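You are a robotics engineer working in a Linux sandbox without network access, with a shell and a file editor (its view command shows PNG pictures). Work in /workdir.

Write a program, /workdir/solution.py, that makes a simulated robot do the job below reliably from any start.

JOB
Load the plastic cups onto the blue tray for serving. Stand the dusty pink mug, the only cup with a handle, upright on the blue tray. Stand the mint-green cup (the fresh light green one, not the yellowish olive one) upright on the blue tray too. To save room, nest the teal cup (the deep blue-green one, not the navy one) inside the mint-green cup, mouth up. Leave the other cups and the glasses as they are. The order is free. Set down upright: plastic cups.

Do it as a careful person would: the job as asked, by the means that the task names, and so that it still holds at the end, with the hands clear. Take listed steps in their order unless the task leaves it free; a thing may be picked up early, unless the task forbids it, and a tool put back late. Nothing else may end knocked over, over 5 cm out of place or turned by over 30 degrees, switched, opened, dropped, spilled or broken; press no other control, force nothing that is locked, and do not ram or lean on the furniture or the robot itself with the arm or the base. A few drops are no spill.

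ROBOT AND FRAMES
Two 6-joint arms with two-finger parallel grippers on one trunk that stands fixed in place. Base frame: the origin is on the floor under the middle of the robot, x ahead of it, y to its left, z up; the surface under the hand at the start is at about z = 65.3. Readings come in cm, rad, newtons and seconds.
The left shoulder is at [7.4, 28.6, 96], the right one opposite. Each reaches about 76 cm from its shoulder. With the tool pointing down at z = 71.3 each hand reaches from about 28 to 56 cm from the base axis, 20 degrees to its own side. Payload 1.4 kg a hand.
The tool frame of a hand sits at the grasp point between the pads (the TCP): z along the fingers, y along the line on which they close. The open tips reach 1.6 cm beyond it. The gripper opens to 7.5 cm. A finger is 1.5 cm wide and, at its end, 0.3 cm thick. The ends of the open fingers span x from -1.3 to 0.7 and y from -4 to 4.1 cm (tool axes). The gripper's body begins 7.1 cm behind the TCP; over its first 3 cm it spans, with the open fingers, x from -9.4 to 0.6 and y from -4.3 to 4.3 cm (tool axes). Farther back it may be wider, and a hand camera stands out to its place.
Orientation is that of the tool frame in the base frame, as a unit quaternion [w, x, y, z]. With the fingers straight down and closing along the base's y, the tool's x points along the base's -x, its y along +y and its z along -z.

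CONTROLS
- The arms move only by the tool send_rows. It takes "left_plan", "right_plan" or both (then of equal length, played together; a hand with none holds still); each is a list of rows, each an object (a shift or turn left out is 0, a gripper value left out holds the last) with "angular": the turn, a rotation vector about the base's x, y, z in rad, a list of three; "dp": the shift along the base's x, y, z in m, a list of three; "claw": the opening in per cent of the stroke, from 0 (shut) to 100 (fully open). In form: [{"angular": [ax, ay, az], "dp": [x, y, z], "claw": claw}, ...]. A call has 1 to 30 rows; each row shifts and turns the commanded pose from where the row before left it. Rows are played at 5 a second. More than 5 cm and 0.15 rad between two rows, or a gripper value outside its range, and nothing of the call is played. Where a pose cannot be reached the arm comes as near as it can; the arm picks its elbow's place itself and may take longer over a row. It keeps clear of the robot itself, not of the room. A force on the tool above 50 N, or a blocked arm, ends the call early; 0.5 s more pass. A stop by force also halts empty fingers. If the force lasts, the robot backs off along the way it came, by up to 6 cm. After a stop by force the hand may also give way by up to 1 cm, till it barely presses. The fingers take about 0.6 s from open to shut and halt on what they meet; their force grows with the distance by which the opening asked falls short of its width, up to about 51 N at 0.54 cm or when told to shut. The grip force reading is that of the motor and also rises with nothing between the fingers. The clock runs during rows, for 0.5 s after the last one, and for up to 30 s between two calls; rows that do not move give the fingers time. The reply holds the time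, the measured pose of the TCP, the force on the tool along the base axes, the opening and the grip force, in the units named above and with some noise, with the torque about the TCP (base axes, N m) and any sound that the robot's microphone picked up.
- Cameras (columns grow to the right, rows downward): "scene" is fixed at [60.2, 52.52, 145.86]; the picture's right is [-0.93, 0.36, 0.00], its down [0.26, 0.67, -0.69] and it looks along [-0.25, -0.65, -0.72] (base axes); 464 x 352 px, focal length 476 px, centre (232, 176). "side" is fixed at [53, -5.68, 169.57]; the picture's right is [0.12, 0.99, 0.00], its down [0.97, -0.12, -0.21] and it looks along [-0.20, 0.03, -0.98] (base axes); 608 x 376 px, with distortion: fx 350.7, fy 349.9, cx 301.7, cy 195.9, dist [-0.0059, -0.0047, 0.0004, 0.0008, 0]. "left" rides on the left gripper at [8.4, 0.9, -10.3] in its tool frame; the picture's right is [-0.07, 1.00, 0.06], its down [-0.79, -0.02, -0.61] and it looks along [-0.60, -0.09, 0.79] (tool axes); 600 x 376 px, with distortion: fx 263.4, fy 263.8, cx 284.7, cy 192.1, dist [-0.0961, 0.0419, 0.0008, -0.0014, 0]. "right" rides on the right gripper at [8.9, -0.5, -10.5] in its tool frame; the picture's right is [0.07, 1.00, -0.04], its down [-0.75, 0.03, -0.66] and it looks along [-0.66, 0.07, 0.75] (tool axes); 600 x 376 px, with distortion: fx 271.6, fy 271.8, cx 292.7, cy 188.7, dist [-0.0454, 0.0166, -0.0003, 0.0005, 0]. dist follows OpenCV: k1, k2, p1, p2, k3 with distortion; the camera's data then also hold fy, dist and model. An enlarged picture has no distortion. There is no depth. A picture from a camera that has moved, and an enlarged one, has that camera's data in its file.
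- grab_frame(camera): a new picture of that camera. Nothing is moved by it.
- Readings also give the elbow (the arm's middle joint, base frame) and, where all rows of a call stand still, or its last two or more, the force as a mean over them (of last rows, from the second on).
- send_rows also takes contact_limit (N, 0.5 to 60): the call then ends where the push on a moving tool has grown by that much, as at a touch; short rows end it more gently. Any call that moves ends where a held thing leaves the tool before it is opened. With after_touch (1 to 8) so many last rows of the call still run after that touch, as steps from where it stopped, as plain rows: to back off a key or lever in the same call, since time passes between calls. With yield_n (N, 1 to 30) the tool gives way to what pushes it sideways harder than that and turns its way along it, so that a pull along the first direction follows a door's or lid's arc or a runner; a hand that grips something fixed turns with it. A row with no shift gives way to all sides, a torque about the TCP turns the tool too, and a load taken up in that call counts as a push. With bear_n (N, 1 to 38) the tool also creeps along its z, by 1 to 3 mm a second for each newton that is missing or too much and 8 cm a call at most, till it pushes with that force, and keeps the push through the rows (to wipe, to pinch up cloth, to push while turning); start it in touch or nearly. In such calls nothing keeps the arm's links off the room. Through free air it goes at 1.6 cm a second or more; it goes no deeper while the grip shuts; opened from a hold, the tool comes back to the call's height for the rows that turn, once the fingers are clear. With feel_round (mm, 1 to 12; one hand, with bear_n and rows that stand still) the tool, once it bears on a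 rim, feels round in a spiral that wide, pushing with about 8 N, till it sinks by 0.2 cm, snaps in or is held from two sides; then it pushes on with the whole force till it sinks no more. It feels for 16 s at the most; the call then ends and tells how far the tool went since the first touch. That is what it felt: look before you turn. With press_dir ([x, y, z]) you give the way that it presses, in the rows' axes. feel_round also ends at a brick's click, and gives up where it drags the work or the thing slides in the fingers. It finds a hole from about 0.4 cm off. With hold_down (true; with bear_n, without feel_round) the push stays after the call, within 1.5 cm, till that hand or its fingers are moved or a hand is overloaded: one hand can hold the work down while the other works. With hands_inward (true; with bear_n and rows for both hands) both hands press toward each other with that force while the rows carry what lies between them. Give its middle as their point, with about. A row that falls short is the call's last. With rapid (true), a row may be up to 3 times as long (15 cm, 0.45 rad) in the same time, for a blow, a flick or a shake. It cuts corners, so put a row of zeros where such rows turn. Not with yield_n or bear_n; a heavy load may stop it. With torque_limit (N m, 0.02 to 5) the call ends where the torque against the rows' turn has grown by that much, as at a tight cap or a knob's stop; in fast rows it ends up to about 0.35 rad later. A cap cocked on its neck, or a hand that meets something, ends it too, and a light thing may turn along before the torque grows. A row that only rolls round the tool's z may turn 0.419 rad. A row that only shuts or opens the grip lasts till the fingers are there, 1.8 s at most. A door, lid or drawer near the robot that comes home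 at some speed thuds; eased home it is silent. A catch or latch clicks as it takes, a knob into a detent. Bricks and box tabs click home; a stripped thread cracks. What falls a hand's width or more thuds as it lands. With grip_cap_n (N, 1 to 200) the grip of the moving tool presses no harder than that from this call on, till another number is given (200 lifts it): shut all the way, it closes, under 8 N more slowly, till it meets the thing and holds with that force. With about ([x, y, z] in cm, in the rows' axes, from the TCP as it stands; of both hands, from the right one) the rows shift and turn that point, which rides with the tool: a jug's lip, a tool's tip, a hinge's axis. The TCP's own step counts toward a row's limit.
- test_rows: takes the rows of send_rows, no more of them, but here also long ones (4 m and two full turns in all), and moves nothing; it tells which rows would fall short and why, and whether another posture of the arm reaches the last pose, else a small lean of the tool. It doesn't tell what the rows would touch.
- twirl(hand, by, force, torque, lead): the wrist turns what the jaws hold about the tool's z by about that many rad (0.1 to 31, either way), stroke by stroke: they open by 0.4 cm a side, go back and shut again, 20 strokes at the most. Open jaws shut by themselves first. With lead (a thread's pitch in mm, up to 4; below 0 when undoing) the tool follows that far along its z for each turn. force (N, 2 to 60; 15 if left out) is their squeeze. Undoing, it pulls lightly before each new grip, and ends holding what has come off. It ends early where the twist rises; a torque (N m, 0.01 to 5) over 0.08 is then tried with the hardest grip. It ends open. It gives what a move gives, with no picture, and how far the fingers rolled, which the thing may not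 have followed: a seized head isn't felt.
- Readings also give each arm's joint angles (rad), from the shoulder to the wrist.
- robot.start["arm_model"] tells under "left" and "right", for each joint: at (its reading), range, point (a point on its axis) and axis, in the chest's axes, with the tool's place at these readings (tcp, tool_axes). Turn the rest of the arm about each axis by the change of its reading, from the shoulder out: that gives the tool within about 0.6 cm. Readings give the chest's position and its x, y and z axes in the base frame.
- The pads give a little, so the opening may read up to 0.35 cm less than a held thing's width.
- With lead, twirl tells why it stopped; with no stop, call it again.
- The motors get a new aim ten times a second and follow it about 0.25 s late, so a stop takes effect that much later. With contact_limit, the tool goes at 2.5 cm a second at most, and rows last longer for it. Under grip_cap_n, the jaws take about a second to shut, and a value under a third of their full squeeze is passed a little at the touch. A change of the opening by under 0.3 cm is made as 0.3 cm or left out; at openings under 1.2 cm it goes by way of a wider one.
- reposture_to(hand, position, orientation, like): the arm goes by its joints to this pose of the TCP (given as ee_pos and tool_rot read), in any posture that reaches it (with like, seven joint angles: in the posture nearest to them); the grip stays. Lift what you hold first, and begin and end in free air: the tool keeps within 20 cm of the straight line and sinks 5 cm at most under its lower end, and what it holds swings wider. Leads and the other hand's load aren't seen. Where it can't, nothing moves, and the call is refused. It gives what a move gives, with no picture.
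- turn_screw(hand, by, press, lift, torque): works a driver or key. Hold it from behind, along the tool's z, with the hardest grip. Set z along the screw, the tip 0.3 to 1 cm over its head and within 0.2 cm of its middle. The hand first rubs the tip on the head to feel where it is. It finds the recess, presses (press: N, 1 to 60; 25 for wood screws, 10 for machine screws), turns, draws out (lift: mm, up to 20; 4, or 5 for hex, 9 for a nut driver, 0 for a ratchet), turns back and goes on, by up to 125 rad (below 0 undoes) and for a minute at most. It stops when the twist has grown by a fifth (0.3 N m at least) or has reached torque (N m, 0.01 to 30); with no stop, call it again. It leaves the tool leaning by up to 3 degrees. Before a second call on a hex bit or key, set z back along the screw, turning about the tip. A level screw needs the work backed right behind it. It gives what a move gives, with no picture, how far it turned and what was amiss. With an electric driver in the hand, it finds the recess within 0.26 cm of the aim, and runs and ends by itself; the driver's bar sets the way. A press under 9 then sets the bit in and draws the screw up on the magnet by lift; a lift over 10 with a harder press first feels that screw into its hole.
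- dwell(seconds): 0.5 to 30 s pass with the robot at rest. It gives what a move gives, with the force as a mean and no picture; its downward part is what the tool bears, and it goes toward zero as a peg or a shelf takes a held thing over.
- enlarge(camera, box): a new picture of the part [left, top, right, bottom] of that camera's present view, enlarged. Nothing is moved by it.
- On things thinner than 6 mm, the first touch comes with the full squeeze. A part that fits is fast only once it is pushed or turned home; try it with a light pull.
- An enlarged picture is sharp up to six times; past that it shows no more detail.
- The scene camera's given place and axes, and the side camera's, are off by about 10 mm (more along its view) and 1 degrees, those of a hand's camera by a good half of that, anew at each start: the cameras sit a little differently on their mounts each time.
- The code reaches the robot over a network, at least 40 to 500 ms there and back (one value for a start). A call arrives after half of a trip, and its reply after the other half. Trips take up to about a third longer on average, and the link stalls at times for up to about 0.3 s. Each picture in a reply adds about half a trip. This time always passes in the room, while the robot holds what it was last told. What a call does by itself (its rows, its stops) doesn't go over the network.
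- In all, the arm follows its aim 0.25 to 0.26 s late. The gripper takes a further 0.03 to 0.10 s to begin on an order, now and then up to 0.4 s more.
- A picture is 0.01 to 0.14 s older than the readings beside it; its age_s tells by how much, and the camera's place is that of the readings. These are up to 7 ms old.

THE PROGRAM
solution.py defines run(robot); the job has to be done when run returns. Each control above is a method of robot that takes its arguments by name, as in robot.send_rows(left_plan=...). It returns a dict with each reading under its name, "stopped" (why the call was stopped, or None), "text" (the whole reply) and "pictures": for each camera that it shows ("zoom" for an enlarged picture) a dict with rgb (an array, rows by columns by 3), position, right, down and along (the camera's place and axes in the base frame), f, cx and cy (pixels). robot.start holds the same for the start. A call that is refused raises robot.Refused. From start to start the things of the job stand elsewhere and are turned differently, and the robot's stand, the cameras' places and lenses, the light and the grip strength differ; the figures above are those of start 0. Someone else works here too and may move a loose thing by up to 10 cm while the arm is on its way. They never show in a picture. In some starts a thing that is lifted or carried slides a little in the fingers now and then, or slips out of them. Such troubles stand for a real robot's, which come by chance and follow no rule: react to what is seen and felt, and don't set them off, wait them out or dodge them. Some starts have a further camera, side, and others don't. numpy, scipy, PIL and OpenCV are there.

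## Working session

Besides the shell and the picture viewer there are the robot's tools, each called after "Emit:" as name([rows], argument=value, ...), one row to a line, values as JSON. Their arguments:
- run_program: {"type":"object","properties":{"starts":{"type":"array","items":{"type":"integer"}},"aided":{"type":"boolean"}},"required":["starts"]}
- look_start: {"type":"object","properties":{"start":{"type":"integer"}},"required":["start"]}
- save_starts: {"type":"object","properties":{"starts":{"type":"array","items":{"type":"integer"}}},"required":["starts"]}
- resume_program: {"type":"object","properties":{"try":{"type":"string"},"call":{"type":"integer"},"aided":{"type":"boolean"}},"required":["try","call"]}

Start 0 reads:
time: 0.0
left_ee_pos: [26.53, 5.87, 100.56]
left_tool_rot: [-0.001, 0.002, 1.0, -0.005]
left_wrist_force: [0.1, 0.4, 0.0]
left_wrist_torque: [0.01, 0.0, 0.02]
left_gripper_width: 7.51
left_gripper_force: 0.2
left_joint angles: [0.764, 0.291, 0.0, 1.389, 1.457, 1.562, 0.763]
left_elbow: [12.9, 23.39, 121.28]
right_ee_pos: [34.02, -19.84, 93.18]
right_tool_rot: [-0.002, 0.001, 1.0, 0.003]
right_wrist_force: [-1.1, -0.3, 0.0]
right_wrist_torque: [0.01, 0.0, -0.02]
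right_gripper_width: 7.51
right_gripper_force: 0.2
right_joint angles: [0.302, 0.274, 0.0, 1.705, 1.164, 1.566, 0.302]
right_elbow: [14.71, -27.32, 121.41]
chest position: [-0.0, -0.0, 96.0]
chest axes: [[1.0, -0.0003, 0.0], [0.0003, 1.0, 0.0], [0.0, 0.0, 1.0]]
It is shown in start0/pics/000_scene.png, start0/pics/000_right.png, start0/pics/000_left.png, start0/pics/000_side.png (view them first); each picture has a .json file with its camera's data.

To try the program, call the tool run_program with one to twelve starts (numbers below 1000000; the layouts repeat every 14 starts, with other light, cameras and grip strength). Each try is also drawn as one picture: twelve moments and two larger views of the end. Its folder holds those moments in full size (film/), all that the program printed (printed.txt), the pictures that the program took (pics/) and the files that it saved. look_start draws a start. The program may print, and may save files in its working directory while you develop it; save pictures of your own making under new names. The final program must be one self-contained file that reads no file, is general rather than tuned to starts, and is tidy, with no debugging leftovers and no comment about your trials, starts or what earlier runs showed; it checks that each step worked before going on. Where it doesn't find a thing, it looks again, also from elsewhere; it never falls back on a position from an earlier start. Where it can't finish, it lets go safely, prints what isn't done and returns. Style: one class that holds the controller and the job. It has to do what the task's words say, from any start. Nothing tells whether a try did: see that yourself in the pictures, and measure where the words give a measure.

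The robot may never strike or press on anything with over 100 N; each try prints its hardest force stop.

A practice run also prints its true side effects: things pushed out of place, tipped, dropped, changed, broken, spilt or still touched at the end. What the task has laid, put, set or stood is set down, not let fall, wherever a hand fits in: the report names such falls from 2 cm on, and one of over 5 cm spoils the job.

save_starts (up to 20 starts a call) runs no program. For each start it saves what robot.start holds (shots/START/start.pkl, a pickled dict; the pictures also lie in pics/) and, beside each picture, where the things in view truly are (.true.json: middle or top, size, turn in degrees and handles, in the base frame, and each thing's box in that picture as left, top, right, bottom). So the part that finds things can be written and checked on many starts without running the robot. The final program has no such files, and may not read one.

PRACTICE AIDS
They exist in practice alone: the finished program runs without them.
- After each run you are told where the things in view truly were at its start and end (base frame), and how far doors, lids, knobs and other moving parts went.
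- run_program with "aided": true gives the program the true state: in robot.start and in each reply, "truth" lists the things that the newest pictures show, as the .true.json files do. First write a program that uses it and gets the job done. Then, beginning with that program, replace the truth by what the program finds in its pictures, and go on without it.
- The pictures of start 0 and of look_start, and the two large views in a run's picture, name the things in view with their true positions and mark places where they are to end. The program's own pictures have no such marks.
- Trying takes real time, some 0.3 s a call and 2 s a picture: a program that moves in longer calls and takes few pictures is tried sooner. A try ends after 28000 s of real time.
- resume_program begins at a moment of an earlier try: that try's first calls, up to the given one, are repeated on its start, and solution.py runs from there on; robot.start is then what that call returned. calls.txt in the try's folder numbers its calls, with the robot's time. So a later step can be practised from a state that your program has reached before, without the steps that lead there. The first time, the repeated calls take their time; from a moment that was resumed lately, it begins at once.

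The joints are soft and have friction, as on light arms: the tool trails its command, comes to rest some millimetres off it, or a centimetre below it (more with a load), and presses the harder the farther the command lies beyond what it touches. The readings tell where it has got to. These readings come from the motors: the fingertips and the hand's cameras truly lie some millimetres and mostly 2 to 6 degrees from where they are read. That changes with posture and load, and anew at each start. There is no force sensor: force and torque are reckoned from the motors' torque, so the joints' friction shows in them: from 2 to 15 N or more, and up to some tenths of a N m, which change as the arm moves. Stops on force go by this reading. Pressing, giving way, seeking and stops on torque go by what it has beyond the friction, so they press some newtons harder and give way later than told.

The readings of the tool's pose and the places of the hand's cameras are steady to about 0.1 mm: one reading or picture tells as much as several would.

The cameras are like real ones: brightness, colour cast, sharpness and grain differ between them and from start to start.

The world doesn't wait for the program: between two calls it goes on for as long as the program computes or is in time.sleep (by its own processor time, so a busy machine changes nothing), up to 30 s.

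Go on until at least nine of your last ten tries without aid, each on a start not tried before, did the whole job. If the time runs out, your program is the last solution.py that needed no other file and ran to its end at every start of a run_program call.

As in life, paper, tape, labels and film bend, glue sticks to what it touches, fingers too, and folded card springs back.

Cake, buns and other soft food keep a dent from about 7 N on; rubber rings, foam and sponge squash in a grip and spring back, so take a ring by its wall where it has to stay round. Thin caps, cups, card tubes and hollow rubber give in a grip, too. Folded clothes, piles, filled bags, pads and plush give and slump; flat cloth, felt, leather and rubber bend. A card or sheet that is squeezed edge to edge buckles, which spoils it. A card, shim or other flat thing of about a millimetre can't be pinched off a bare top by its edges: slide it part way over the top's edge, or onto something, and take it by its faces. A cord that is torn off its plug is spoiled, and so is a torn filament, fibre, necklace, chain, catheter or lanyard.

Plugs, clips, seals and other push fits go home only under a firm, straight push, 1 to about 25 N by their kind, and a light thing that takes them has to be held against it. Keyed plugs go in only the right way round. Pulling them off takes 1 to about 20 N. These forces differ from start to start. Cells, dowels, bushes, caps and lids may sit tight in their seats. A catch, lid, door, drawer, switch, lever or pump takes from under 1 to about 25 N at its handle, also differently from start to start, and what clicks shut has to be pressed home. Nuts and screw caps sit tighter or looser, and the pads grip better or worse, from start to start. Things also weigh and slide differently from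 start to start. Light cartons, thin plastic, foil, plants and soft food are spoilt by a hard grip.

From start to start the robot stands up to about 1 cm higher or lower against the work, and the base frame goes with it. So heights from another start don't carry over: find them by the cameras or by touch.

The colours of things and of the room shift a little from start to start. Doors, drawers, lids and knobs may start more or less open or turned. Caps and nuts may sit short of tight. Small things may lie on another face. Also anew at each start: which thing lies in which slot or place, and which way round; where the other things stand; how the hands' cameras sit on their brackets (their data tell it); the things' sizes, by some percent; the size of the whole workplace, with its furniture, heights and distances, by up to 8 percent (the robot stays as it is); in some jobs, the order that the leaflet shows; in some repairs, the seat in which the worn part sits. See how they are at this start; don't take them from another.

```bash
cd /workdir; ls -laR . | head -50; cat start0/pics/*.json; nproc; free -g; python3 -c "import cv2, scipy, numpy, sys; print(cv2.__version__, scipy.__version__, numpy.__version__, sys.version)"; pip list 2>/dev/null
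```

```text
.:
total 16
drwxr-xr-x  4 agent agent 4096 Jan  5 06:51 .
drwxr-xr-x 22 root  root  4096 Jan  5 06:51 ..
drwxr-xr-x  2 agent agent 4096 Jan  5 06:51 pics
drwxr-xr-x  3 agent agent 4096 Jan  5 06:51 start0

./pics:
total 8
drwxr-xr-x 2 agent agent 4096 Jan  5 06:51 .
drwxr-xr-x 4 agent agent 4096 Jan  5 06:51 ..

./start0:
total 12
drwxr-xr-x 3 agent agent 4096 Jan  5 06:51 .
drwxr-xr-x 4 agent agent 4096 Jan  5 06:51 ..
drwxr-xr-x 2 agent agent 4096 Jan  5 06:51 pics

./start0/pics:
total 1160
drwxr-xr-x 2 agent agent   4096 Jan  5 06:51 .
drwxr-xr-x 3 agent agent   4096 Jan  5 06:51 ..
-rw-r--r-- 1 agent agent    274 Jan  1  1970 000_left.json
-rw-r--r-- 1 agent agent 303611 Jan  1  1970 000_left.png
-rw-r--r-- 1 agent agent    271 Jan  1  1970 000_right.json
-rw-r--r-- 1 agent agent 284104 Jan  1  1970 000_right.png
-rw-r--r-- 1 agent agent    194 Jan  1  1970 000_scene.json
-rw-r--r-- 1 agent agent 237677 Jan  1  1970 000_scene.png
-rw-r--r-- 1 agent agent    271 Jan  1  1970 000_side.json
-rw-r--r-- 1 agent agent 325739 Jan  1  1970 000_side.png
{"position": [18.23, 6.85, 110.71], "right": [0.0754, 0.9944, -0.0734], "down": [0.7957, -0.0156, 0.6055], "along": [0.601, -0.104, -0.7925], "f": 263.4, "cx": 284.7, "cy": 192.1, "fy": 263.8, "dist": [-0.0961, 0.0419, 0.0008, -0.0014, 0], "model": "radial", "age_s": 0.091}{"position": [25.18, -20.4, 103.59], "right": [-0.0679, 0.9968, 0.043], "down": [0.751, 0.0227, 0.66], "along": [0.6569, 0.0772, -0.7501], "f": 271.6, "cx": 292.7, "cy": 188.7, "fy": 271.8, "dist": [-0.0454, 0.0166, -0.0003, 0.0005, 0], "model": "radial", "age_s": 0.116}{"position": [60.2, 52.52, 145.86], "right": [-0.9322, 0.362, 0.0], "down": [0.2611, 0.6724, -0.6926], "along": [-0.2507, -0.6456, -0.7213], "f": 476.5, "cx": 232.0, "cy": 176.0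, "age_s": 0.111}{"position": [53.0, -5.68, 169.57], "right": [0.124, 0.9923, 0.0], "down": [0.971, -0.1214, -0.2061], "along": [-0.2045, 0.0256, -0.9785], "f": 350.7, "cx": 301.7, "cy": 195.9, "fy": 349.9, "dist": [-0.0059, -0.0047, 0.0004, 0.0008, 0], "model": "radial", "age_s": 0.083}2
               total        used        free      shared  buff/cache   available
Mem:               3           0           3           0           0           3
Swap:              0           0           0
4.12.0 1.16.1 2.3.5 3.13.15 (main, Aug  5 2026, 12:25:43) [GCC 15.3.0]
```

View /workdir/start0/pics/000_scene.png

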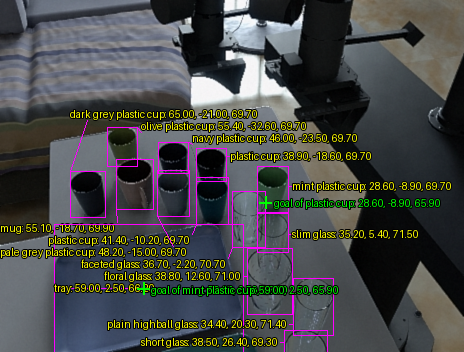

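View /workdir/start0/pics/000_right.png

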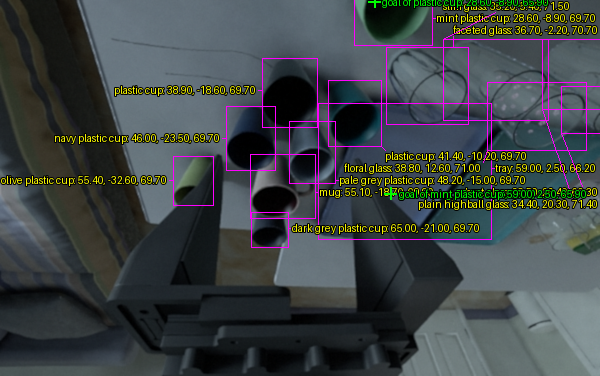

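View /workdir/start0/pics/000_left.png

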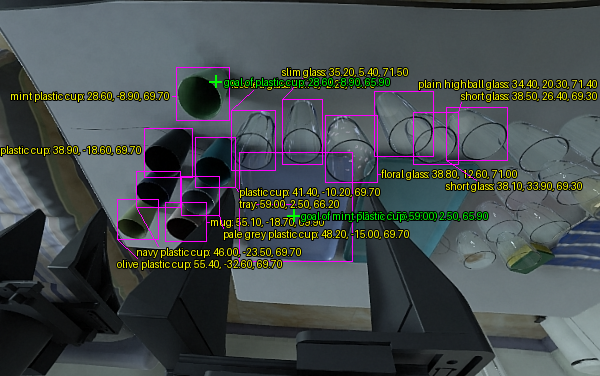

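View /workdir/start0/pics/000_side.png

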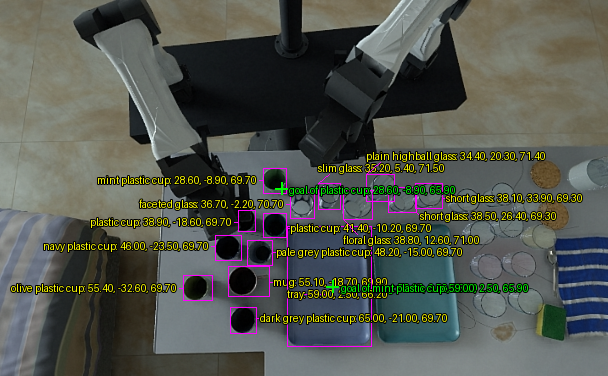

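Emit:
save_starts(starts=[0,1,2,3,4,5,6,7,8,9,10,11,12,13,14,15,16,17,18,19])

```text
shots/0: start.pkl, pics/000_scene.true.json, pics/000_right.true.json, pics/000_left.true.json, pics/000_side.true.json
shots/1: start.pkl, pics/000_scene.true.json, pics/000_right.true.json, pics/000_left.true.json, pics/000_side.true.json
shots/2: start.pkl, pics/000_scene.true.json, pics/000_right.true.json, pics/000_left.true.json, pics/000_side.true.json
shots/3: start.pkl, pics/000_scene.true.json, pics/000_right.true.json, pics/000_left.true.json, pics/000_side.true.json
shots/4: start.pkl, pics/000_scene.true.json, pics/000_right.true.json, pics/000_left.true.json, pics/000_side.true.json
shots/5: start.pkl, pics/000_scene.true.json, pics/000_right.true.json, pics/000_left.true.json, pics/000_side.true.json
shots/6: start.pkl, pics/000_scene.true.json, pics/000_right.true.json, pics/000_left.true.json, pics/000_side.true.json
shots/7: start.pkl, pics/000_scene.true.json, pics/000_right.true.json, pics/000_left.true.json, pics/000_side.true.json
shots/8: start.pkl, pics/000_scene.true.json, pics/000_right.true.json, pics/000_left.true.json, pics/000_side.true.json
shots/9: start.pkl, pics/000_scene.true.json, pics/000_right.true.json, pics/000_left.true.json, pics/000_side.true.json
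shots/10: start.pkl, pics/000_scene.true.json, pics/000_right.true.json, pics/000_left.true.json, pics/000_side.true.json
shots/11: start.pkl, pics/000_scene.true.json, pics/000_right.true.json, pics/000_left.true.json, pics/000_side.true.json
shots/12: start.pkl, pics/000_scene.true.json, pics/000_right.true.json, pics/000_left.true.json, pics/000_side.true.json
shots/13: start.pkl, pics/000_scene.true.json, pics/000_right.true.json, pics/000_left.true.json, pics/000_side.true.json
shots/14: start.pkl, pics/000_scene.true.json, pics/000_right.true.json, pics/000_left.true.json, pics/000_side.true.json
shots/15: start.pkl, pics/000_scene.true.json, pics/000_right.true.json, pics/000_left.true.json, pics/000_side.true.json
shots/16: start.pkl, pics/000_scene.true.json, pics/000_right.true.json, pics/000_left.true.json, pics/000_side.true.json
shots/17: start.pkl, pics/000_scene.true.json, pics/000_right.true.json, pics/000_left.true.json, pics/000_side.true.json
shots/18: start.pkl, pics/000_scene.true.json, pics/000_right.true.json, pics/000_left.true.json, pics/000_side.true.json
shots/19: start.pkl, pics/000_scene.true.json, pics/000_right.true.json, pics/000_left.true.json, pics/000_side.true.json
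```

```bash
cd /workdir; ls shots/0 shots/0/pics; cat shots/0/pics/000_side.true.json; echo; python3 -c "
import pickle
d=pickle.load(open('shots/0/start.pkl','rb'))
for k,v in d.items():
    if k=='pictures':
        for c,p in v.items(): print(c,{a:(b if a!='rgb' else b.shape) for a,b in p.items()})
    else: print(k,repr(v))
"
```

```text
shots/0:
pics
start.pkl

shots/0/pics:
000_left.json
000_left.png
000_left.true.json
000_right.json
000_right.png
000_right.true.json
000_scene.json
000_scene.png
000_scene.true.json
000_side.json
000_side.png
000_side.true.json
{"time_s": 0.0, "things": [{"name": "mug", "centre": [55.1, -18.7, 69.9], "size": [10.5, 7.4, 9.3], "yaw": 94.0, "tilt": 0, "foot_top_z": [65.3, 74.6], "box": [228, 266, 269, 296]}, {"name": "tray", "centre": [59.0, 2.5, 66.2], "size": [22.9, 32.8, 1.9], "yaw": 84.0, "tilt": 0, "foot_top_z": [65.3, 67.1], "box": [287, 226, 371, 346]}, {"name": "mint plastic cup", "centre": [28.6, -8.9, 69.7], "size": [6.5, 6.3, 8.8], "yaw": -122.0, "tilt": 0, "foot_top_z": [65.3, 74.1], "box": [263, 168, 286, 193]}, {"name": "plastic cup", "centre": [41.4, -10.2, 69.7], "size": [6.5, 6.3, 8.8], "yaw": 132.0, "tilt": 0, "foot_top_z": [65.3, 74.1], "box": [263, 213, 286, 237]}, {"name": "plastic cup", "centre": [38.9, -18.6, 69.7], "size": [6.5, 6.3, 8.8], "yaw": -76.0, "tilt": 0, "foot_top_z": [65.3, 74.1], "box": [238, 210, 255, 231]}, {"name": "navy plastic cup", "centre": [46.0, -23.5, 69.7], "size": [6.5, 6.3, 8.8], "yaw": -116.0, "tilt": 0, "foot_top_z": [65.3, 74.1], "box": [215, 235, 241, 260]}, {"name": "pale grey plastic cup", "centre": [48.2, -15.0, 69.7], "size": [6.5, 6.3, 8.8], "yaw": 84.0, "tilt": 0, "foot_top_z": [65.3, 74.1], "box": [247, 240, 272, 265]}, {"name": "faceted glass", "centre": [36.7, -2.2, 70.7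], "size": [6.4, 6.3, 10.8], "yaw": 43.0, "tilt": 0, "foot_top_z": [65.3, 76.1], "box": [290, 192, 314, 218]}, {"name": "slim glass", "centre": [35.2, 5.4, 71.5], "size": [5.5, 5.4, 12.6], "yaw": -17.0, "tilt": 0, "foot_top_z": [65.3, 77.8], "box": [318, 183, 340, 209]}, {"name": "floral glass", "centre": [38.8, 12.6, 71.0], "size": [7.6, 7.4, 11.6], "yaw": 24.0, "tilt": 0, "foot_top_z": [65.3, 76.8], "box": [343, 190, 372, 219]}, {"name": "plain highball glass", "centre": [34.4, 20.3, 71.4], "size": [5.9, 5.7, 12.3], "yaw": -26.0, "tilt": 0, "foot_top_z": [65.3, 77.6], "box": [366, 174, 394, 201]}, {"name": "olive plastic cup", "centre": [55.4, -32.6, 69.7], "size": [6.5, 6.3, 8.8], "yaw": -38.0, "tilt": 0, "foot_top_z": [65.3, 74.1], "box": [183, 275, 212, 300]}, {"name": "dark grey plastic cup", "centre": [65.0, -21.0, 69.7], "size": [6.5, 6.3, 8.8], "yaw": 87.0, "tilt": 0, "foot_top_z": [65.3, 74.1], "box": [230, 307, 256, 333]}, {"name": "short glass", "centre": [38.5, 26.4, 69.3], "size": [6.6, 6.4, 8.0], "yaw": 99.0, "tilt": 0, "foot_top_z": [65.3, 73.3], "box": [388, 187, 416, 212]}, {"name": "short glass", "centre": [38.1, 33.9, 69.3], "size": [6.6, 6.4, 8.0], "yaw": 115.0, "tilt": 0, "foot_top_z": [65.3, 73.3], "box": [415, 183, 442, 208]}]}
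stopped None
text 'time: 0.0\nleft_ee_pos: [26.53, 5.87, 100.56]\nleft_tool_rot: [-0.001, 0.002, 1.0, -0.005]\nleft_wrist_force: [0.1, 0.4, 0.0]\nleft_wrist_torque: [0.01, 0.0, 0.02]\nleft_gripper_width: 7.51\nleft_gripper_force: 0.2\nleft_joint angles: [0.764, 0.291, 0.0, 1.389, 1.457, 1.562, 0.763]\nleft_elbow: [12.9, 23.39, 121.28]\nright_ee_pos: [34.02, -19.84, 93.18]\nright_tool_rot: [-0.002, 0.001, 1.0, 0.003]\nright_wrist_force: [-1.1, -0.3, 0.0]\nright_wrist_torque: [0.01, 0.0, -0.02]\nright_gripper_width: 7.51\nright_gripper_force: 0.2\nright_joint angles: [0.302, 0.274, 0.0, 1.705, 1.164, 1.566, 0.302]\nright_elbow: [14.71, -27.32, 121.41]\nchest position: [-0.0, -0.0, 96.0]\nchest axes: [[1.0, -0.0003, 0.0], [0.0003, 1.0, 0.0], [0.0, 0.0, 1.0]]'
time 0.0
left_ee_pos [26.53, 5.87, 100.56]
left_tool_rot [-0.001, 0.002, 1.0, -0.005]
left_wrist_force [0.1, 0.4, 0.0]
left_wrist_torque [0.01, 0.0, 0.02]
left_gripper_width 7.51
left_gripper_force 0.2
left_joint angles [0.764, 0.291, 0.0, 1.389, 1.457, 1.562, 0.763]
left_elbow [12.9, 23.39, 121.28]
right_ee_pos [34.02, -19.84, 93.18]
right_tool_rot [-0.002, 0.001, 1.0, 0.003]
right_wrist_force [-1.1, -0.3, 0.0]
right_wrist_torque [0.01, 0.0, -0.02]
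right_gripper_width 7.51
right_gripper_force 0.2
right_joint angles [0.302, 0.274, 0.0, 1.705, 1.164, 1.566, 0.302]
right_elbow [14.71, -27.32, 121.41]
chest position [-0.0, -0.0, 96.0]
chest axes [[1.0, -0.0003, 0.0], [0.0003, 1.0, 0.0], [0.0, 0.0, 1.0]]
scene {'position': array([ 60.2 ,  52.52, 145.86]), 'right': array([-0.9322,  0.362 ,  0.    ]), 'down': array([ 0.2611,  0.6724, -0.6926]), 'along': array([-0.2507, -0.6456, -0.7213]), 'f': 476.5, 'cx': 232.0, 'cy': 176.0, 'age_s': 0.111, 'rgb': (352, 464, 3)}
right {'position': array([ 25.18, -20.4 , 103.59]), 'right': array([-0.0679,  0.9968,  0.043 ]), 'down': array([0.751 , 0.0227, 0.66  ]), 'along': array([ 0.6569,  0.0772, -0.7501]), 'f': 271.6, 'cx': 292.7, 'cy': 188.7, 'fy': 271.8, 'dist': array([-0.0454,  0.0166, -0.0003,  0.0005,  0.    ]), 'model': 'radial', 'age_s': 0.116, 'rgb': (376, 600, 3)}
left {'position': array([ 18.23,   6.85, 110.71]), 'right': array([ 0.0754,  0.9944, -0.0734]), 'down': array([ 0.7957, -0.0156,  0.6055]), 'along': array([ 0.601 , -0.104 , -0.7925]), 'f': 263.4, 'cx': 284.7, 'cy': 192.1, 'fy': 263.8, 'dist': array([-0.0961,  0.0419,  0.0008, -0.0014,  0.    ]), 'model': 'radial', 'age_s': 0.091, 'rgb': (376, 600, 3)}
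side {'position': array([ 53.  ,  -5.68, 169.57]), 'right': array([0.124 , 0.9923, 0.    ]), 'down': array([ 0.971 , -0.1214, -0.2061]), 'along': array([-0.2045,  0.0256, -0.9785]), 'f': 350.7, 'cx': 301.7, 'cy': 195.9, 'fy': 349.9, 'dist': array([-0.0059, -0.0047,  0.0004,  0.0008,  0.    ]), 'model': 'radial', 'age_s': 0.083, 'rgb': (376, 608, 3)}
arm_model {'left': {'at': [0.76515, 0.29095, 0.0, 1.38893, 1.45665, 1.56224, 0.76201], 'range': [[-2.58309, 3.01942], [-1.53589, 2.05949], [0.0, 0.0], [0.03491, 3.05433], [-1.53589, 1.53589], [0.03491, 3.10669], [-2.05949, 2.05949]], 'point': [[6.0, 30.0, -4.09], [7.44, 28.61, 0.0], [7.44, 28.61, 0.0], [12.9, 23.37, 25.29], [30.94, 6.05, 28.59], [33.82, 3.29, 21.21], [30.96, 5.99, 17.66]], 'axis': [[0.0, 0.0, -1.0], [0.6927, 0.7213, 0.0], [0.0, 0.0, 0.0], [0.6927, 0.7213, 0.0], [0.6927, 0.7213, 0.0], [0.7213, -0.6927, 0.005], [0.0023, 0.0096, 1.0]], 'slides': [False, False, False, False, False, False, False], 'tcp': [26.53, 5.88, 4.57], 'tool_axes': [[-1.0, 0.0032, 0.0023], [0.0032, 1.0, -0.0096], [-0.0023, -0.0096, -1.0]]}, 'right': {'at': [0.30124, 0.27437, 0.0, 1.70466, 1.16413, 1.56556, 0.30194], 'range': [[-2.58309, 3.01942], [-1.53589, 2.05949], [0.0, 0.0], [0.03491, 3.05433], [-1.53589, 1.53589], [0.03491, 3.10669], [-2.05949, 2.05949]], 'point': [[6.0, -30.0, -4.09], [7.91, -29.4, 0.0], [7.91, -29.4, 0.0], [14.74, -27.28, 25.41], [38.49, -19.9, 21.19], [42.25, -18.74, 13.78], [38.47, -19.89, 10.26]], 'axis': [[0.0, 0.0, 1.0], [-0.2967, 0.955, 0.0], [0.0, 0.0, 0.0], [-0.2967, 0.955, 0.0], [-0.2967, 0.955, 0.0], [-0.955, -0.2967, 0.0017], [-0.0032, 0.0045, -1.0]], 'slides': [False, False, False, False, False, False, False], 'tcp': [34.03, -19.83, -2.82], 'tool_axes': [[-1.0, 0.0007, 0.0032], [0.0007, 1.0, 0.0045], [-0.0032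, 0.0045, -1.0]]}}
```

```bash
cd /workdir; cat > common.py <<'E'
import pickle, json, glob, numpy as np, cv2
def load(s):
    d=pickle.load(open(f'/workdir/shots/{s}/start.pkl','rb'))
    T=[]
    for f in sorted(glob.glob(f'/workdir/shots/{s}/pics/*.true.json')):
        for t in json.load(open(f))['things']:
            if not any(u['name']==t['name'] and u['centre']==t['centre'] for u in T): T.append(t)
    return d,T
E
python3 -c "
from common import *
for s in range(20):
    d,T=load(s)
    print('==',s,list(d['pictures']),d['left_ee_pos'],d['right_ee_pos'],d['pictures']['scene']['position'],d['pictures'].get('side',{}).get('position'))
    for t in T:
        if 'glass' not in t['name'] or s<2: print('   ',t['name'],t['centre'],t['size'],t['yaw'],t['foot_top_z'], {k:v for k,v in t.items() if k not in ('name','centre','size','yaw','foot_top_z','box','tilt')})
"
```

```text
== 0 ['scene', 'right', 'left', 'side'] [26.53, 5.87, 100.56] [34.02, -19.84, 93.18] [ 60.2   52.52 145.86] [ 53.    -5.68 169.57]
    mug [55.1, -18.7, 69.9] [10.5, 7.4, 9.3] 94.0 [65.3, 74.6] {}
    tray [59.0, 2.5, 66.2] [22.9, 32.8, 1.9] 84.0 [65.3, 67.1] {}
    mint plastic cup [28.6, -8.9, 69.7] [6.5, 6.3, 8.8] -122.0 [65.3, 74.1] {}
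    plastic cup [41.4, -10.2, 69.7] [6.5, 6.3, 8.8] 132.0 [65.3, 74.1] {}
    plastic cup [38.9, -18.6, 69.7] [6.5, 6.3, 8.8] -76.0 [65.3, 74.1] {}
    navy plastic cup [46.0, -23.5, 69.7] [6.5, 6.3, 8.8] -116.0 [65.3, 74.1] {}
    pale grey plastic cup [48.2, -15.0, 69.7] [6.5, 6.3, 8.8] 84.0 [65.3, 74.1] {}
    faceted glass [36.7, -2.2, 70.7] [6.4, 6.3, 10.8] 43.0 [65.3, 76.1] {}
    slim glass [35.2, 5.4, 71.5] [5.5, 5.4, 12.6] -17.0 [65.3, 77.8] {}
    floral glass [38.8, 12.6, 71.0] [7.6, 7.4, 11.6] 24.0 [65.3, 76.8] {}
    plain highball glass [34.4, 20.3, 71.4] [5.9, 5.7, 12.3] -26.0 [65.3, 77.6] {}
    olive plastic cup [55.4, -32.6, 69.7] [6.5, 6.3, 8.8] -38.0 [65.3, 74.1] {}
    dark grey plastic cup [65.0, -21.0, 69.7] [6.5, 6.3, 8.8] 87.0 [65.3, 74.1] {}
    short glass [38.5, 26.4, 69.3] [6.6, 6.4, 8.0] 99.0 [65.3, 73.3] {}
    short glass [38.1, 33.9, 69.3] [6.6, 6.4, 8.0] 115.0 [65.3, 73.3] {}
== 1 ['scene', 'right', 'left', 'side'] [26.12, 7.34, 100.01] [35.35, -17.64, 96.24] [ 66.24 -52.24 147.04] [ 35.69   0.27 204.58]
    mug [59.3, -12.4, 72.5] [10.9, 7.7, 9.7] 101.0 [67.7, 77.4] {}
    tray [61.6, 8.2, 68.6] [23.4, 34.9, 1.9] 84.0 [67.7, 69.6] {}
    mint plastic cup [42.2, -6.7, 72.4] [7.0, 6.9, 9.5] -118.0 [67.7, 77.2] {}
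    plastic cup [27.8, -6.4, 72.4] [7.0, 6.9, 9.5] 82.0 [67.7, 77.2] {}
    plastic cup [41.3, -15.2, 72.4] [7.0, 6.9, 9.5] -72.0 [67.7, 77.2] {}
    navy plastic cup [49.0, -19.8, 72.4] [7.0, 6.9, 9.5] -112.0 [67.7, 77.2] {}
    slim glass [35.9, 9.5, 74.6] [6.1, 6.0, 13.9] -33.0 [67.7, 81.6] {}
    pale grey plastic cup [50.8, -10.7, 72.4] [7.0, 6.9, 9.5] 88.0 [67.7, 77.2] {}
    faceted glass [35.9, 1.8, 73.7] [7.1, 6.9, 12.0] 45.0 [67.7, 79.7] {}
    floral glass [38.9, 17.2, 74.0] [8.4, 8.2, 12.8] 28.0 [67.7, 80.4] {}
    olive plastic cup [54.9, -26.4, 72.4] [7.0, 6.9, 9.5] -71.0 [67.7, 77.2] {}
    plain highball glass [33.8, 24.9, 74.5] [6.5, 6.4, 13.6] -22.0 [67.7, 81.3] {}
    short glass [37.6, 31.6, 72.1] [7.3, 7.1, 8.9] 103.0 [67.7, 76.5] {}
    dark grey plastic cup [67.3, -18.1, 72.4] [7.0, 6.9, 9.5] 99.0 [67.7, 77.2] {}
== 2 ['scene', 'right', 'left', 'side'] [28.12, 17.59, 101.58] [26.87, -45.28, 101.39] [113.04 -55.37 139.27] [ 53.8    1.21 183.65]
    mug [73.4, -6.7, 77.7] [11.9, 8.4, 10.6] -179.0 [72.3, 83.0] {}
    tray [62.3, 15.2, 73.4] [26.9, 38.3, 2.2] 89.0 [72.3, 74.5] {}
    mint plastic cup [46.1, -1.1, 77.5] [7.6, 7.4, 10.2] -107.0 [72.3, 82.6] {}
    plastic cup [29.6, -6.9, 77.5] [7.6, 7.4, 10.2] 25.0 [72.3, 82.6] {}
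    plastic cup [43.5, -10.4, 77.5] [7.6, 7.4, 10.2] -67.0 [72.3, 82.6] {}
== 3 ['scene', 'right', 'left', 'side'] [32.08, 22.89, 99.68] [25.78, -8.77, 99.49] [132.36  13.27 166.07] [ 67.82   2.52 168.65]
    mug [59.8, -3.2, 70.8] [10.9, 7.7, 9.7] 99.0 [65.9, 75.6] {}
    tray [59.8, 17.8, 66.9] [23.2, 34.8, 2.0] 93.0 [65.9, 67.9] {}
    mint plastic cup [29.1, 1.0, 70.5] [6.8, 6.7, 9.3] -94.0 [65.9, 75.2] {}
    plastic cup [44.4, 1.8, 70.5] [6.8, 6.7, 9.3] 166.0 [65.9, 75.2] {}
    plastic cup [43.3, -6.6, 70.5] [6.8, 6.7, 9.3] -66.0 [65.9, 75.2] {}
    navy plastic cup [50.2, -16.7, 70.5] [6.8, 6.7, 9.3] -73.0 [65.9, 75.2] {}
    pale grey plastic cup [52.0, -1.4, 70.5] [6.8, 6.7, 9.3] 94.0 [65.9, 75.2] {}
    olive plastic cup [57.7, -13.9, 70.5] [6.8, 6.7, 9.3] -66.0 [65.9, 75.2] {}
== 4 ['scene', 'right', 'left', 'side'] [34.72, 18.68, 92.12] [32.17, -8.49, 95.58] [110.7   -3.49 176.23] [ 30.19   6.24 163.13]
    mug [57.0, -2.6, 68.8] [10.7, 7.6, 9.6] 6.0 [64.0, 73.6] {}
    tray [55.5, 14.7, 65.0] [23.2, 32.4, 1.8] 90.0 [64.0, 65.9] {}
    mint plastic cup [39.5, 0.5, 68.6] [6.7, 6.5, 9.1] -118.0 [64.0, 73.1] {}
    plastic cup [23.6, 2.3, 68.6] [6.7, 6.5, 9.1] 113.0 [64.0, 73.1] {}
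    plastic cup [37.9, -8.3, 68.6] [6.7, 6.5, 9.1] -70.0 [64.0, 73.1] {}
    navy plastic cup [45.4, -12.3, 68.6] [6.7, 6.5, 9.1] -110.0 [64.0, 73.1] {}
    pale grey plastic cup [46.7, -3.7, 68.6] [6.7, 6.5, 9.1] 90.0 [64.0, 73.1] {}
    olive plastic cup [49.5, -20.5, 68.6] [6.7, 6.5, 9.1] -121.0 [64.0, 73.1] {}
    tray [55.2, 39.3, 65.0] [23.2, 32.4, 1.8] 90.0 [64.0, 65.9] {}
    dark grey plastic cup [61.7, -18.8, 68.6] [6.7, 6.5, 9.1] 45.0 [64.0, 73.1] {}
== 5 ['scene', 'right', 'left', 'side'] [31.09, 12.27, 100.21] [25.19, -10.28, 101.86] [ 95.44   3.67 155.83] [ 47.22  -4.97 207.22]
    mug [62.0, -6.6, 70.2] [10.5, 7.4, 9.4] 99.0 [65.5, 74.9] {}
    tray [64.2, 14.6, 66.4] [24.0, 34.1, 1.9] 88.0 [65.5, 67.4] {}
    mint plastic cup [32.0, 3.3, 70.1] [6.9, 6.7, 9.3] -104.0 [65.5, 74.8] {}
    plastic cup [47.6, 0.6, 70.1] [6.9, 6.7, 9.3] -24.0 [65.5, 74.8] {}
    plastic cup [46.0, -7.8, 70.1] [6.9, 6.7, 9.3] -71.0 [65.5, 74.8] {}
    navy plastic cup [51.1, -15.0, 70.1] [6.9, 6.7, 9.3] -52.0 [65.5, 74.8] {}
    pale grey plastic cup [55.0, -3.5, 70.1] [6.9, 6.7, 9.3] 89.0 [65.5, 74.8] {}
== 6 ['scene', 'right', 'left', 'side'] [39.43, 30.08, 88.54] [39.79, -30.26, 88.63] [ 70.43 -53.42 152.71] [ 29.49  17.57 174.54]
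    mug [63.7, -0.9, 80.6] [12.8, 9.0, 11.4] 19.0 [74.9, 86.3] {}
    tray [59.0, 17.7, 76.0] [25.5, 38.4, 2.2] 93.0 [74.9, 77.0] {}
    mint plastic cup [41.3, -0.5, 79.9] [7.4, 7.2, 10.0] -101.0 [74.9, 84.9] {}
    plastic cup [20.1, 0.0, 79.9] [7.4, 7.2, 10.0] 175.0 [74.9, 84.9] {}
    navy plastic cup [46.5, -18.3, 79.9] [7.4, 7.2, 10.0] -96.0 [74.9, 84.9] {}
    olive plastic cup [55.0, -23.6, 79.9] [7.4, 7.2, 10.0] -19.0 [74.9, 84.9] {}
    plastic cup [39.6, -9.9, 79.9] [7.4, 7.2, 10.0] -66.0 [74.9, 84.9] {}
    tray [55.6, 45.9, 76.0] [25.5, 38.4, 2.2] 94.0 [74.9, 77.0] {}
    dark grey plastic cup [58.8, -14.0, 79.9] [7.4, 7.2, 10.0] 68.0 [74.9, 84.9] {}
    pale grey plastic cup [49.6, -7.1, 79.9] [7.4, 7.2, 10.0] 123.0 [74.9, 84.9] {}
== 7 ['scene', 'right', 'left', 'side'] [35.28, 17.81, 94.96] [35.71, -16.89, 94.89] [108.48   3.11 135.15] [ 81.11 -11.43 200.06]
    mug [22.9, -0.2, 71.5] [10.8, 7.7, 9.7] 98.0 [66.7, 76.3] {}
    tray [55.9, 8.4, 67.7] [24.9, 35.5, 2.0] 88.0 [66.7, 68.7] {}
    mint plastic cup [37.6, -5.1, 71.3] [6.8, 6.6, 9.2] -97.0 [66.7, 75.9] {}
    plastic cup [51.8, -14.4, 71.3] [6.8, 6.6, 9.2] -17.0 [66.7, 75.9] {}
    plastic cup [35.7, -13.5, 71.3] [6.8, 6.6, 9.2] -73.0 [66.7, 75.9] {}
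    navy plastic cup [41.3, -21.2, 71.3] [6.8, 6.6, 9.2] -145.0 [66.7, 75.9] {}
    pale grey plastic cup [45.2, -9.3, 71.3] [6.8, 6.6, 9.2] 87.0 [66.7, 75.9] {}
    olive plastic cup [49.3, -27.1, 71.3] [6.8, 6.6, 9.2] -105.0 [66.7, 75.9] {}
    dark grey plastic cup [62.8, -18.5, 71.3] [6.8, 6.6, 9.2] 98.0 [66.7, 75.9] {}
    tray [56.8, 34.8, 67.7] [24.9, 35.5, 2.0] 87.0 [66.7, 68.7] {}
== 8 ['scene', 'right', 'left', 'side'] [32.99, 6.4, 92.29] [35.41, -17.6, 95.07] [ 91.52 -18.82 146.36] [ 53.11  -2.38 198.78]
    mug [54.5, -17.2, 69.0] [10.3, 7.3, 9.2] 95.0 [64.4, 73.6] {}
    tray [56.5, 2.4, 65.4] [22.2, 33.7, 1.9] 84.0 [64.4, 66.3] {}
    mint plastic cup [39.8, -10.7, 68.8] [6.5, 6.3, 8.8] -121.0 [64.4, 73.2] {}
    plastic cup [27.7, -9.0, 68.8] [6.5, 6.3, 8.8] 96.0 [64.4, 73.2] {}
    plastic cup [36.8, -18.7, 68.8] [6.5, 6.3, 8.8] -75.0 [64.4, 73.2] {}
    navy plastic cup [43.9, -23.4, 68.8] [6.5, 6.3, 8.8] -115.0 [64.4, 73.2] {}
    pale grey plastic cup [46.0, -15.0, 68.8] [6.5, 6.3, 8.8] 85.0 [64.4, 73.2] {}
    olive plastic cup [47.1, -31.7, 68.8] [6.5, 6.3, 8.8] -105.0 [64.4, 73.2] {}
    dark grey plastic cup [57.1, -27.6, 68.8] [6.5, 6.3, 8.8] 92.0 [64.4, 73.2] {}
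    tray [58.5, 27.0, 65.4] [22.2, 33.7, 1.9] 85.0 [64.4, 66.3] {}
== 9 ['scene', 'right', 'left', 'side'] [28.8, 16.93, 100.3] [28.44, -43.02, 99.2] [ 93.09  23.01 161.26] [ 44.66 -35.22 173.3 ]
    mug [62.1, 1.5, 73.7] [12.0, 8.5, 10.8] 162.0 [68.3, 79.1] {}
    tray [61.5, 18.7, 69.3] [23.5, 33.9, 1.9] 89.0 [68.3, 70.3] {}
    mint plastic cup [45.1, 2.6, 73.2] [7.2, 7.0, 9.7] -108.0 [68.3, 78.1] {}
    plastic cup [26.3, 0.5, 73.2] [7.2, 7.0, 9.7] -63.0 [68.3, 78.1] {}
    plastic cup [42.4, -6.1, 73.2] [7.2, 7.0, 9.7] -68.0 [68.3, 78.1] {}
    pale grey plastic cup [51.7, -1.1, 73.2] [7.2, 7.0, 9.7] 92.0 [68.3, 78.1] {}
    olive plastic cup [53.7, -20.1, 73.2] [7.2, 7.0, 9.7] -90.0 [68.3, 78.1] {}
    navy plastic cup [50.4, -10.2, 73.2] [7.2, 7.0, 9.7] -108.0 [68.3, 78.1] {}
== 10 ['scene', 'right', 'left', 'side'] [26.17, 8.05, 102.0] [31.04, -11.88, 97.13] [ 53.03 -61.04 140.38] [ 40.23   1.61 172.53]
    mug [69.9, -7.7, 73.6] [11.5, 8.1, 10.3] -9.0 [68.5, 78.8] {}
    tray [64.4, 10.6, 69.4] [24.3, 33.8, 1.9] 91.0 [68.5, 70.4] {}
    mint plastic cup [40.6, -6.9, 73.3] [7.1, 6.9, 9.6] -109.0 [68.5, 78.1] {}
    plastic cup [49.0, -4.4, 73.3] [7.1, 6.9, 9.6] -115.0 [68.5, 78.1] {}
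    plastic cup [46.4, -13.7, 73.3] [7.1, 6.9, 9.6] -68.0 [68.5, 78.1] {}
    navy plastic cup [54.4, -17.7, 73.3] [7.1, 6.9, 9.6] -108.0 [68.5, 78.1] {}
    pale grey plastic cup [57.5, -8.4, 73.3] [7.1, 6.9, 9.6] 91.0 [68.5, 78.1] {}
    olive plastic cup [62.3, -26.0, 73.3] [7.1, 6.9, 9.6] -69.0 [68.5, 78.1] {}
== 11 ['scene', 'right', 'left', 'side'] [30.85, 12.49, 95.73] [30.72, -12.83, 95.67] [113.07   6.11 136.57] [ 63.23  -6.52 171.87]
    mug [27.2, -6.0, 72.1] [11.4, 8.0, 10.2] -102.0 [67.0, 77.1] {}
    tray [62.3, 7.8, 67.9] [23.0, 34.1, 1.9] 84.0 [67.0, 68.9] {}
    mint plastic cup [45.5, -5.7, 71.8] [7.1, 6.9, 9.6] -115.0 [67.0, 76.6] {}
    plastic cup [59.4, -13.3, 71.8] [7.1, 6.9, 9.6] 20.0 [67.0, 76.6] {}
    plastic cup [41.9, -13.8, 71.8] [7.1, 6.9, 9.6] -75.0 [67.0, 76.6] {}
    navy plastic cup [43.9, -23.3, 71.8] [7.1, 6.9, 9.6] -128.0 [67.0, 76.6] {}
    pale grey plastic cup [51.4, -10.0, 71.8] [7.1, 6.9, 9.6] 85.0 [67.0, 76.6] {}
    olive plastic cup [59.5, -24.8, 71.8] [7.1, 6.9, 9.6] -78.0 [67.0, 76.6] {}
    dark grey plastic cup [68.6, -16.8, 71.8] [7.1, 6.9, 9.6] 47.0 [67.0, 76.6] {}
== 12 ['scene', 'right', 'left', 'side'] [39.53, 30.15, 88.49] [39.88, -29.97, 88.58] [ 94.72  52.34 136.92] [ 45.73  -9.93 177.67]
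    mug [56.2, -12.4, 80.5] [12.1, 8.6, 10.8] 99.0 [75.1, 86.0] {}
    tray [59.9, 11.5, 76.2] [26.2, 37.6, 2.1] 87.0 [75.1, 77.3] {}
    mint plastic cup [40.4, -5.1, 80.2] [7.5, 7.3, 10.1] -115.0 [75.1, 85.2] {}
    plastic cup [23.1, -2.9, 80.2] [7.5, 7.3, 10.1] -141.0 [75.1, 85.2] {}
    navy plastic cup [44.4, -22.3, 80.2] [7.5, 7.3, 10.1] -130.0 [75.1, 85.2] {}
    olive plastic cup [53.4, -25.3, 80.2] [7.5, 7.3, 10.1] -77.0 [75.1, 85.2] {}
    plastic cup [37.6, -14.0, 80.2] [7.5, 7.3, 10.1] -71.0 [75.1, 85.2] {}
    pale grey plastic cup [48.0, -8.9, 80.2] [7.5, 7.3, 10.1] 89.0 [75.1, 85.2] {}
    tray [58.8, 40.7, 76.2] [26.2, 37.6, 2.1] 89.0 [75.1, 77.3] {}
    dark grey plastic cup [65.8, -23.3, 80.2] [7.5, 7.3, 10.1] 60.0 [75.1, 85.2] {}
== 13 ['scene', 'right', 'left', 'side'] [34.84, 18.29, 95.25] [30.63, -13.43, 100.66] [ 42.54 -62.66 144.31] [ 46.17  14.62 174.04]
    mug [61.6, -10.2, 71.6] [11.6, 8.2, 10.4] 101.0 [66.4, 76.8] {}
    tray [62.9, 10.7, 67.4] [24.9, 35.4, 2.0] 89.0 [66.4, 68.4] {}
    mint plastic cup [30.1, -4.9, 71.2] [7.1, 7.0, 9.7] -100.0 [66.4, 76.1] {}
    plastic cup [47.0, -4.8, 71.2] [7.1, 7.0, 9.7] 47.0 [66.4, 76.1] {}
    plastic cup [44.5, -13.0, 71.2] [7.1, 7.0, 9.7] -70.0 [66.4, 76.1] {}
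    navy plastic cup [51.8, -18.0, 71.2] [7.1, 7.0, 9.7] -124.0 [66.4, 76.1] {}
    pale grey plastic cup [53.7, -8.3, 71.2] [7.1, 7.0, 9.7] 90.0 [66.4, 76.1] {}
    olive plastic cup [57.7, -23.4, 71.2] [7.1, 7.0, 9.7] -86.0 [66.4, 76.1] {}
    tray [62.9, 36.4, 67.4] [24.9, 35.4, 2.0] 90.0 [66.4, 68.4] {}
== 14 ['scene', 'right', 'left', 'side'] [32.9, 6.2, 93.25] [28.89, -56.24, 93.3] [100.51   4.63 139.92] [  8.72 -31.44 166.97]
    mug [55.1, -18.7, 69.9] [10.5, 7.4, 9.3] 94.0 [65.3, 74.6] {}
    tray [59.0, 2.5, 66.2] [22.9, 32.8, 1.9] 84.0 [65.3, 67.1] {}
    mint plastic cup [28.6, -8.9, 69.7] [6.5, 6.3, 8.8] -122.0 [65.3, 74.1] {}
    plastic cup [41.4, -10.2, 69.7] [6.5, 6.3, 8.8] 132.0 [65.3, 74.1] {}
    plastic cup [38.9, -18.6, 69.7] [6.5, 6.3, 8.8] -76.0 [65.3, 74.1] {}
    pale grey plastic cup [48.2, -15.0, 69.7] [6.5, 6.3, 8.8] 84.0 [65.3, 74.1] {}
    navy plastic cup [46.0, -23.5, 69.7] [6.5, 6.3, 8.8] -116.0 [65.3, 74.1] {}
    olive plastic cup [55.4, -32.6, 69.7] [6.5, 6.3, 8.8] -38.0 [65.3, 74.1] {}
    tray [61.4, 27.3, 66.2] [22.9, 32.8, 1.9] 84.0 [65.3, 67.1] {}
== 15 ['scene', 'right', 'left', 'side'] [26.48, 7.03, 99.33] [25.29, -47.44, 98.08] [ 74.51  68.77 173.81] [ 34.18   0.78 172.65]
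    mug [59.3, -12.4, 72.5] [10.9, 7.7, 9.7] 101.0 [67.7, 77.4] {}
    tray [61.6, 8.2, 68.6] [23.4, 34.9, 1.9] 84.0 [67.7, 69.6] {}
    mint plastic cup [42.2, -6.7, 72.4] [7.0, 6.9, 9.5] -118.0 [67.7, 77.2] {}
    plastic cup [27.8, -6.4, 72.4] [7.0, 6.9, 9.5] 82.0 [67.7, 77.2] {}
    plastic cup [41.3, -15.2, 72.4] [7.0, 6.9, 9.5] -72.0 [67.7, 77.2] {}
    pale grey plastic cup [50.8, -10.7, 72.4] [7.0, 6.9, 9.5] 88.0 [67.7, 77.2] {}
    navy plastic cup [49.0, -19.8, 72.4] [7.0, 6.9, 9.5] -112.0 [67.7, 77.2] {}
    olive plastic cup [54.9, -26.4, 72.4] [7.0, 6.9, 9.5] -71.0 [67.7, 77.2] {}
== 16 ['scene', 'right', 'left', 'side'] [25.3, 10.01, 101.61] [26.87, -45.18, 101.36] [ 61.12 -65.13 161.9 ] [ 52.68  14.62 181.35]
    mug [73.4, -6.7, 77.7] [11.9, 8.4, 10.6] -179.0 [72.3, 83.0] {}
    tray [62.3, 15.2, 73.4] [26.9, 38.3, 2.2] 89.0 [72.3, 74.5] {}
    mint plastic cup [46.1, -1.1, 77.5] [7.6, 7.4, 10.2] -107.0 [72.3, 82.6] {}
    plastic cup [29.6, -6.9, 77.5] [7.6, 7.4, 10.2] 25.0 [72.3, 82.6] {}
    plastic cup [43.5, -10.4, 77.5] [7.6, 7.4, 10.2] -67.0 [72.3, 82.6] {}
    pale grey plastic cup [57.9, -6.1, 77.5] [7.6, 7.4, 10.2] 104.0 [72.3, 82.6] {}
    navy plastic cup [52.5, -16.0, 77.5] [7.6, 7.4, 10.2] -122.0 [72.3, 82.6] {}
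    olive plastic cup [59.7, -25.1, 77.5] [7.6, 7.4, 10.2] -124.0 [72.3, 82.6] {}
== 17 ['scene', 'right', 'left', 'side'] [29.64, 15.29, 102.17] [31.1, -11.81, 94.31] [ 88.72  19.92 157.68] [ 70.22 -14.99 202.2 ]
    mug [59.8, -3.2, 70.8] [10.9, 7.7, 9.7] 99.0 [65.9, 75.6] {}
    tray [59.8, 17.8, 66.9] [23.2, 34.8, 2.0] 93.0 [65.9, 67.9] {}
    mint plastic cup [29.1, 1.0, 70.5] [6.8, 6.7, 9.3] -94.0 [65.9, 75.2] {}
    plastic cup [44.4, 1.8, 70.5] [6.8, 6.7, 9.3] 166.0 [65.9, 75.2] {}
    plastic cup [43.3, -6.6, 70.5] [6.8, 6.7, 9.3] -66.0 [65.9, 75.2] {}
    navy plastic cup [50.2, -16.7, 70.5] [6.8, 6.7, 9.3] -73.0 [65.9, 75.2] {}
    pale grey plastic cup [52.0, -1.4, 70.5] [6.8, 6.7, 9.3] 94.0 [65.9, 75.2] {}
    olive plastic cup [57.7, -13.9, 70.5] [6.8, 6.7, 9.3] -66.0 [65.9, 75.2] {}
    dark grey plastic cup [67.9, -13.9, 70.5] [6.8, 6.7, 9.3] 126.0 [65.9, 75.2] {}
== 18 ['scene', 'right', 'left', 'side'] [33.97, 20.21, 94.69] [31.44, -11.11, 94.63] [ 92.09 -57.6  164.85] [ 50.94  14.01 163.38]
    mug [57.0, -2.6, 68.8] [10.7, 7.6, 9.6] 6.0 [64.0, 73.6] {}
    tray [55.5, 14.7, 65.0] [23.2, 32.4, 1.8] 90.0 [64.0, 65.9] {}
    mint plastic cup [39.5, 0.5, 68.6] [6.7, 6.5, 9.1] -118.0 [64.0, 73.1] {}
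    plastic cup [23.6, 2.3, 68.6] [6.7, 6.5, 9.1] 113.0 [64.0, 73.1] {}
    plastic cup [37.9, -8.3, 68.6] [6.7, 6.5, 9.1] -70.0 [64.0, 73.1] {}
    navy plastic cup [45.4, -12.3, 68.6] [6.7, 6.5, 9.1] -110.0 [64.0, 73.1] {}
    pale grey plastic cup [46.7, -3.7, 68.6] [6.7, 6.5, 9.1] 90.0 [64.0, 73.1] {}
    olive plastic cup [49.5, -20.5, 68.6] [6.7, 6.5, 9.1] -121.0 [64.0, 73.1] {}
    dark grey plastic cup [61.7, -18.8, 68.6] [6.7, 6.5, 9.1] 45.0 [64.0, 73.1] {}
== 19 ['scene', 'right', 'left', 'side'] [36.76, 14.43, 94.01] [30.5, -13.24, 98.72] [101.67   3.5  150.59] [ 11.7    1.74 166.26]
    mug [62.0, -6.6, 70.2] [10.5, 7.4, 9.4] 99.0 [65.5, 74.9] {}
    tray [64.2, 14.6, 66.4] [24.0, 34.1, 1.9] 88.0 [65.5, 67.4] {}
    mint plastic cup [32.0, 3.3, 70.1] [6.9, 6.7, 9.3] -104.0 [65.5, 74.8] {}
    plastic cup [47.6, 0.6, 70.1] [6.9, 6.7, 9.3] -24.0 [65.5, 74.8] {}
    plastic cup [46.0, -7.8, 70.1] [6.9, 6.7, 9.3] -71.0 [65.5, 74.8] {}
    pale grey plastic cup [55.0, -3.5, 70.1] [6.9, 6.7, 9.3] 89.0 [65.5, 74.8] {}
    navy plastic cup [51.1, -15.0, 70.1] [6.9, 6.7, 9.3] -52.0 [65.5, 74.8] {}
    olive plastic cup [59.8, -20.5, 70.1] [6.9, 6.7, 9.3] -92.0 [65.5, 74.8] {}
```

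```bash
cd /workdir; mkdir -p v; python3 -c "
from common import *
for cam in ['side','scene']:
  ims=[]
  for s in range(12):
    d,T=load(s)
    im=d['pictures'][cam]['rgb'][...,::-1].copy(); print(im.shape)
    im=cv2.resize(im,(608,376)) if cam=='side' else cv2.resize(im,(464,352))
    cv2.putText(im,str(s),(5,25),0,1,(0,255,255),2);ims.append(im)
  n=3 if cam=='side' else 4
  cv2.imwrite(f'v/{cam}.png',np.vstack([np.hstack(ims[i:i+n]) for i in range(0,12,n)]))
"
```

```text
(376, 608, 3)
(376, 608, 3)
(376, 608, 3)
(376, 608, 3)
(376, 608, 3)
(376, 608, 3)
(376, 608, 3)
(376, 608, 3)
(376, 608, 3)
(376, 608, 3)
(376, 608, 3)
(376, 608, 3)
(352, 464, 3)
(352, 464, 3)
(352, 464, 3)
(352, 464, 3)
(352, 464, 3)
(352, 464, 3)
(352, 464, 3)
(352, 464, 3)
(352, 464, 3)
(352, 464, 3)
(352, 464, 3)
(352, 464, 3)
```

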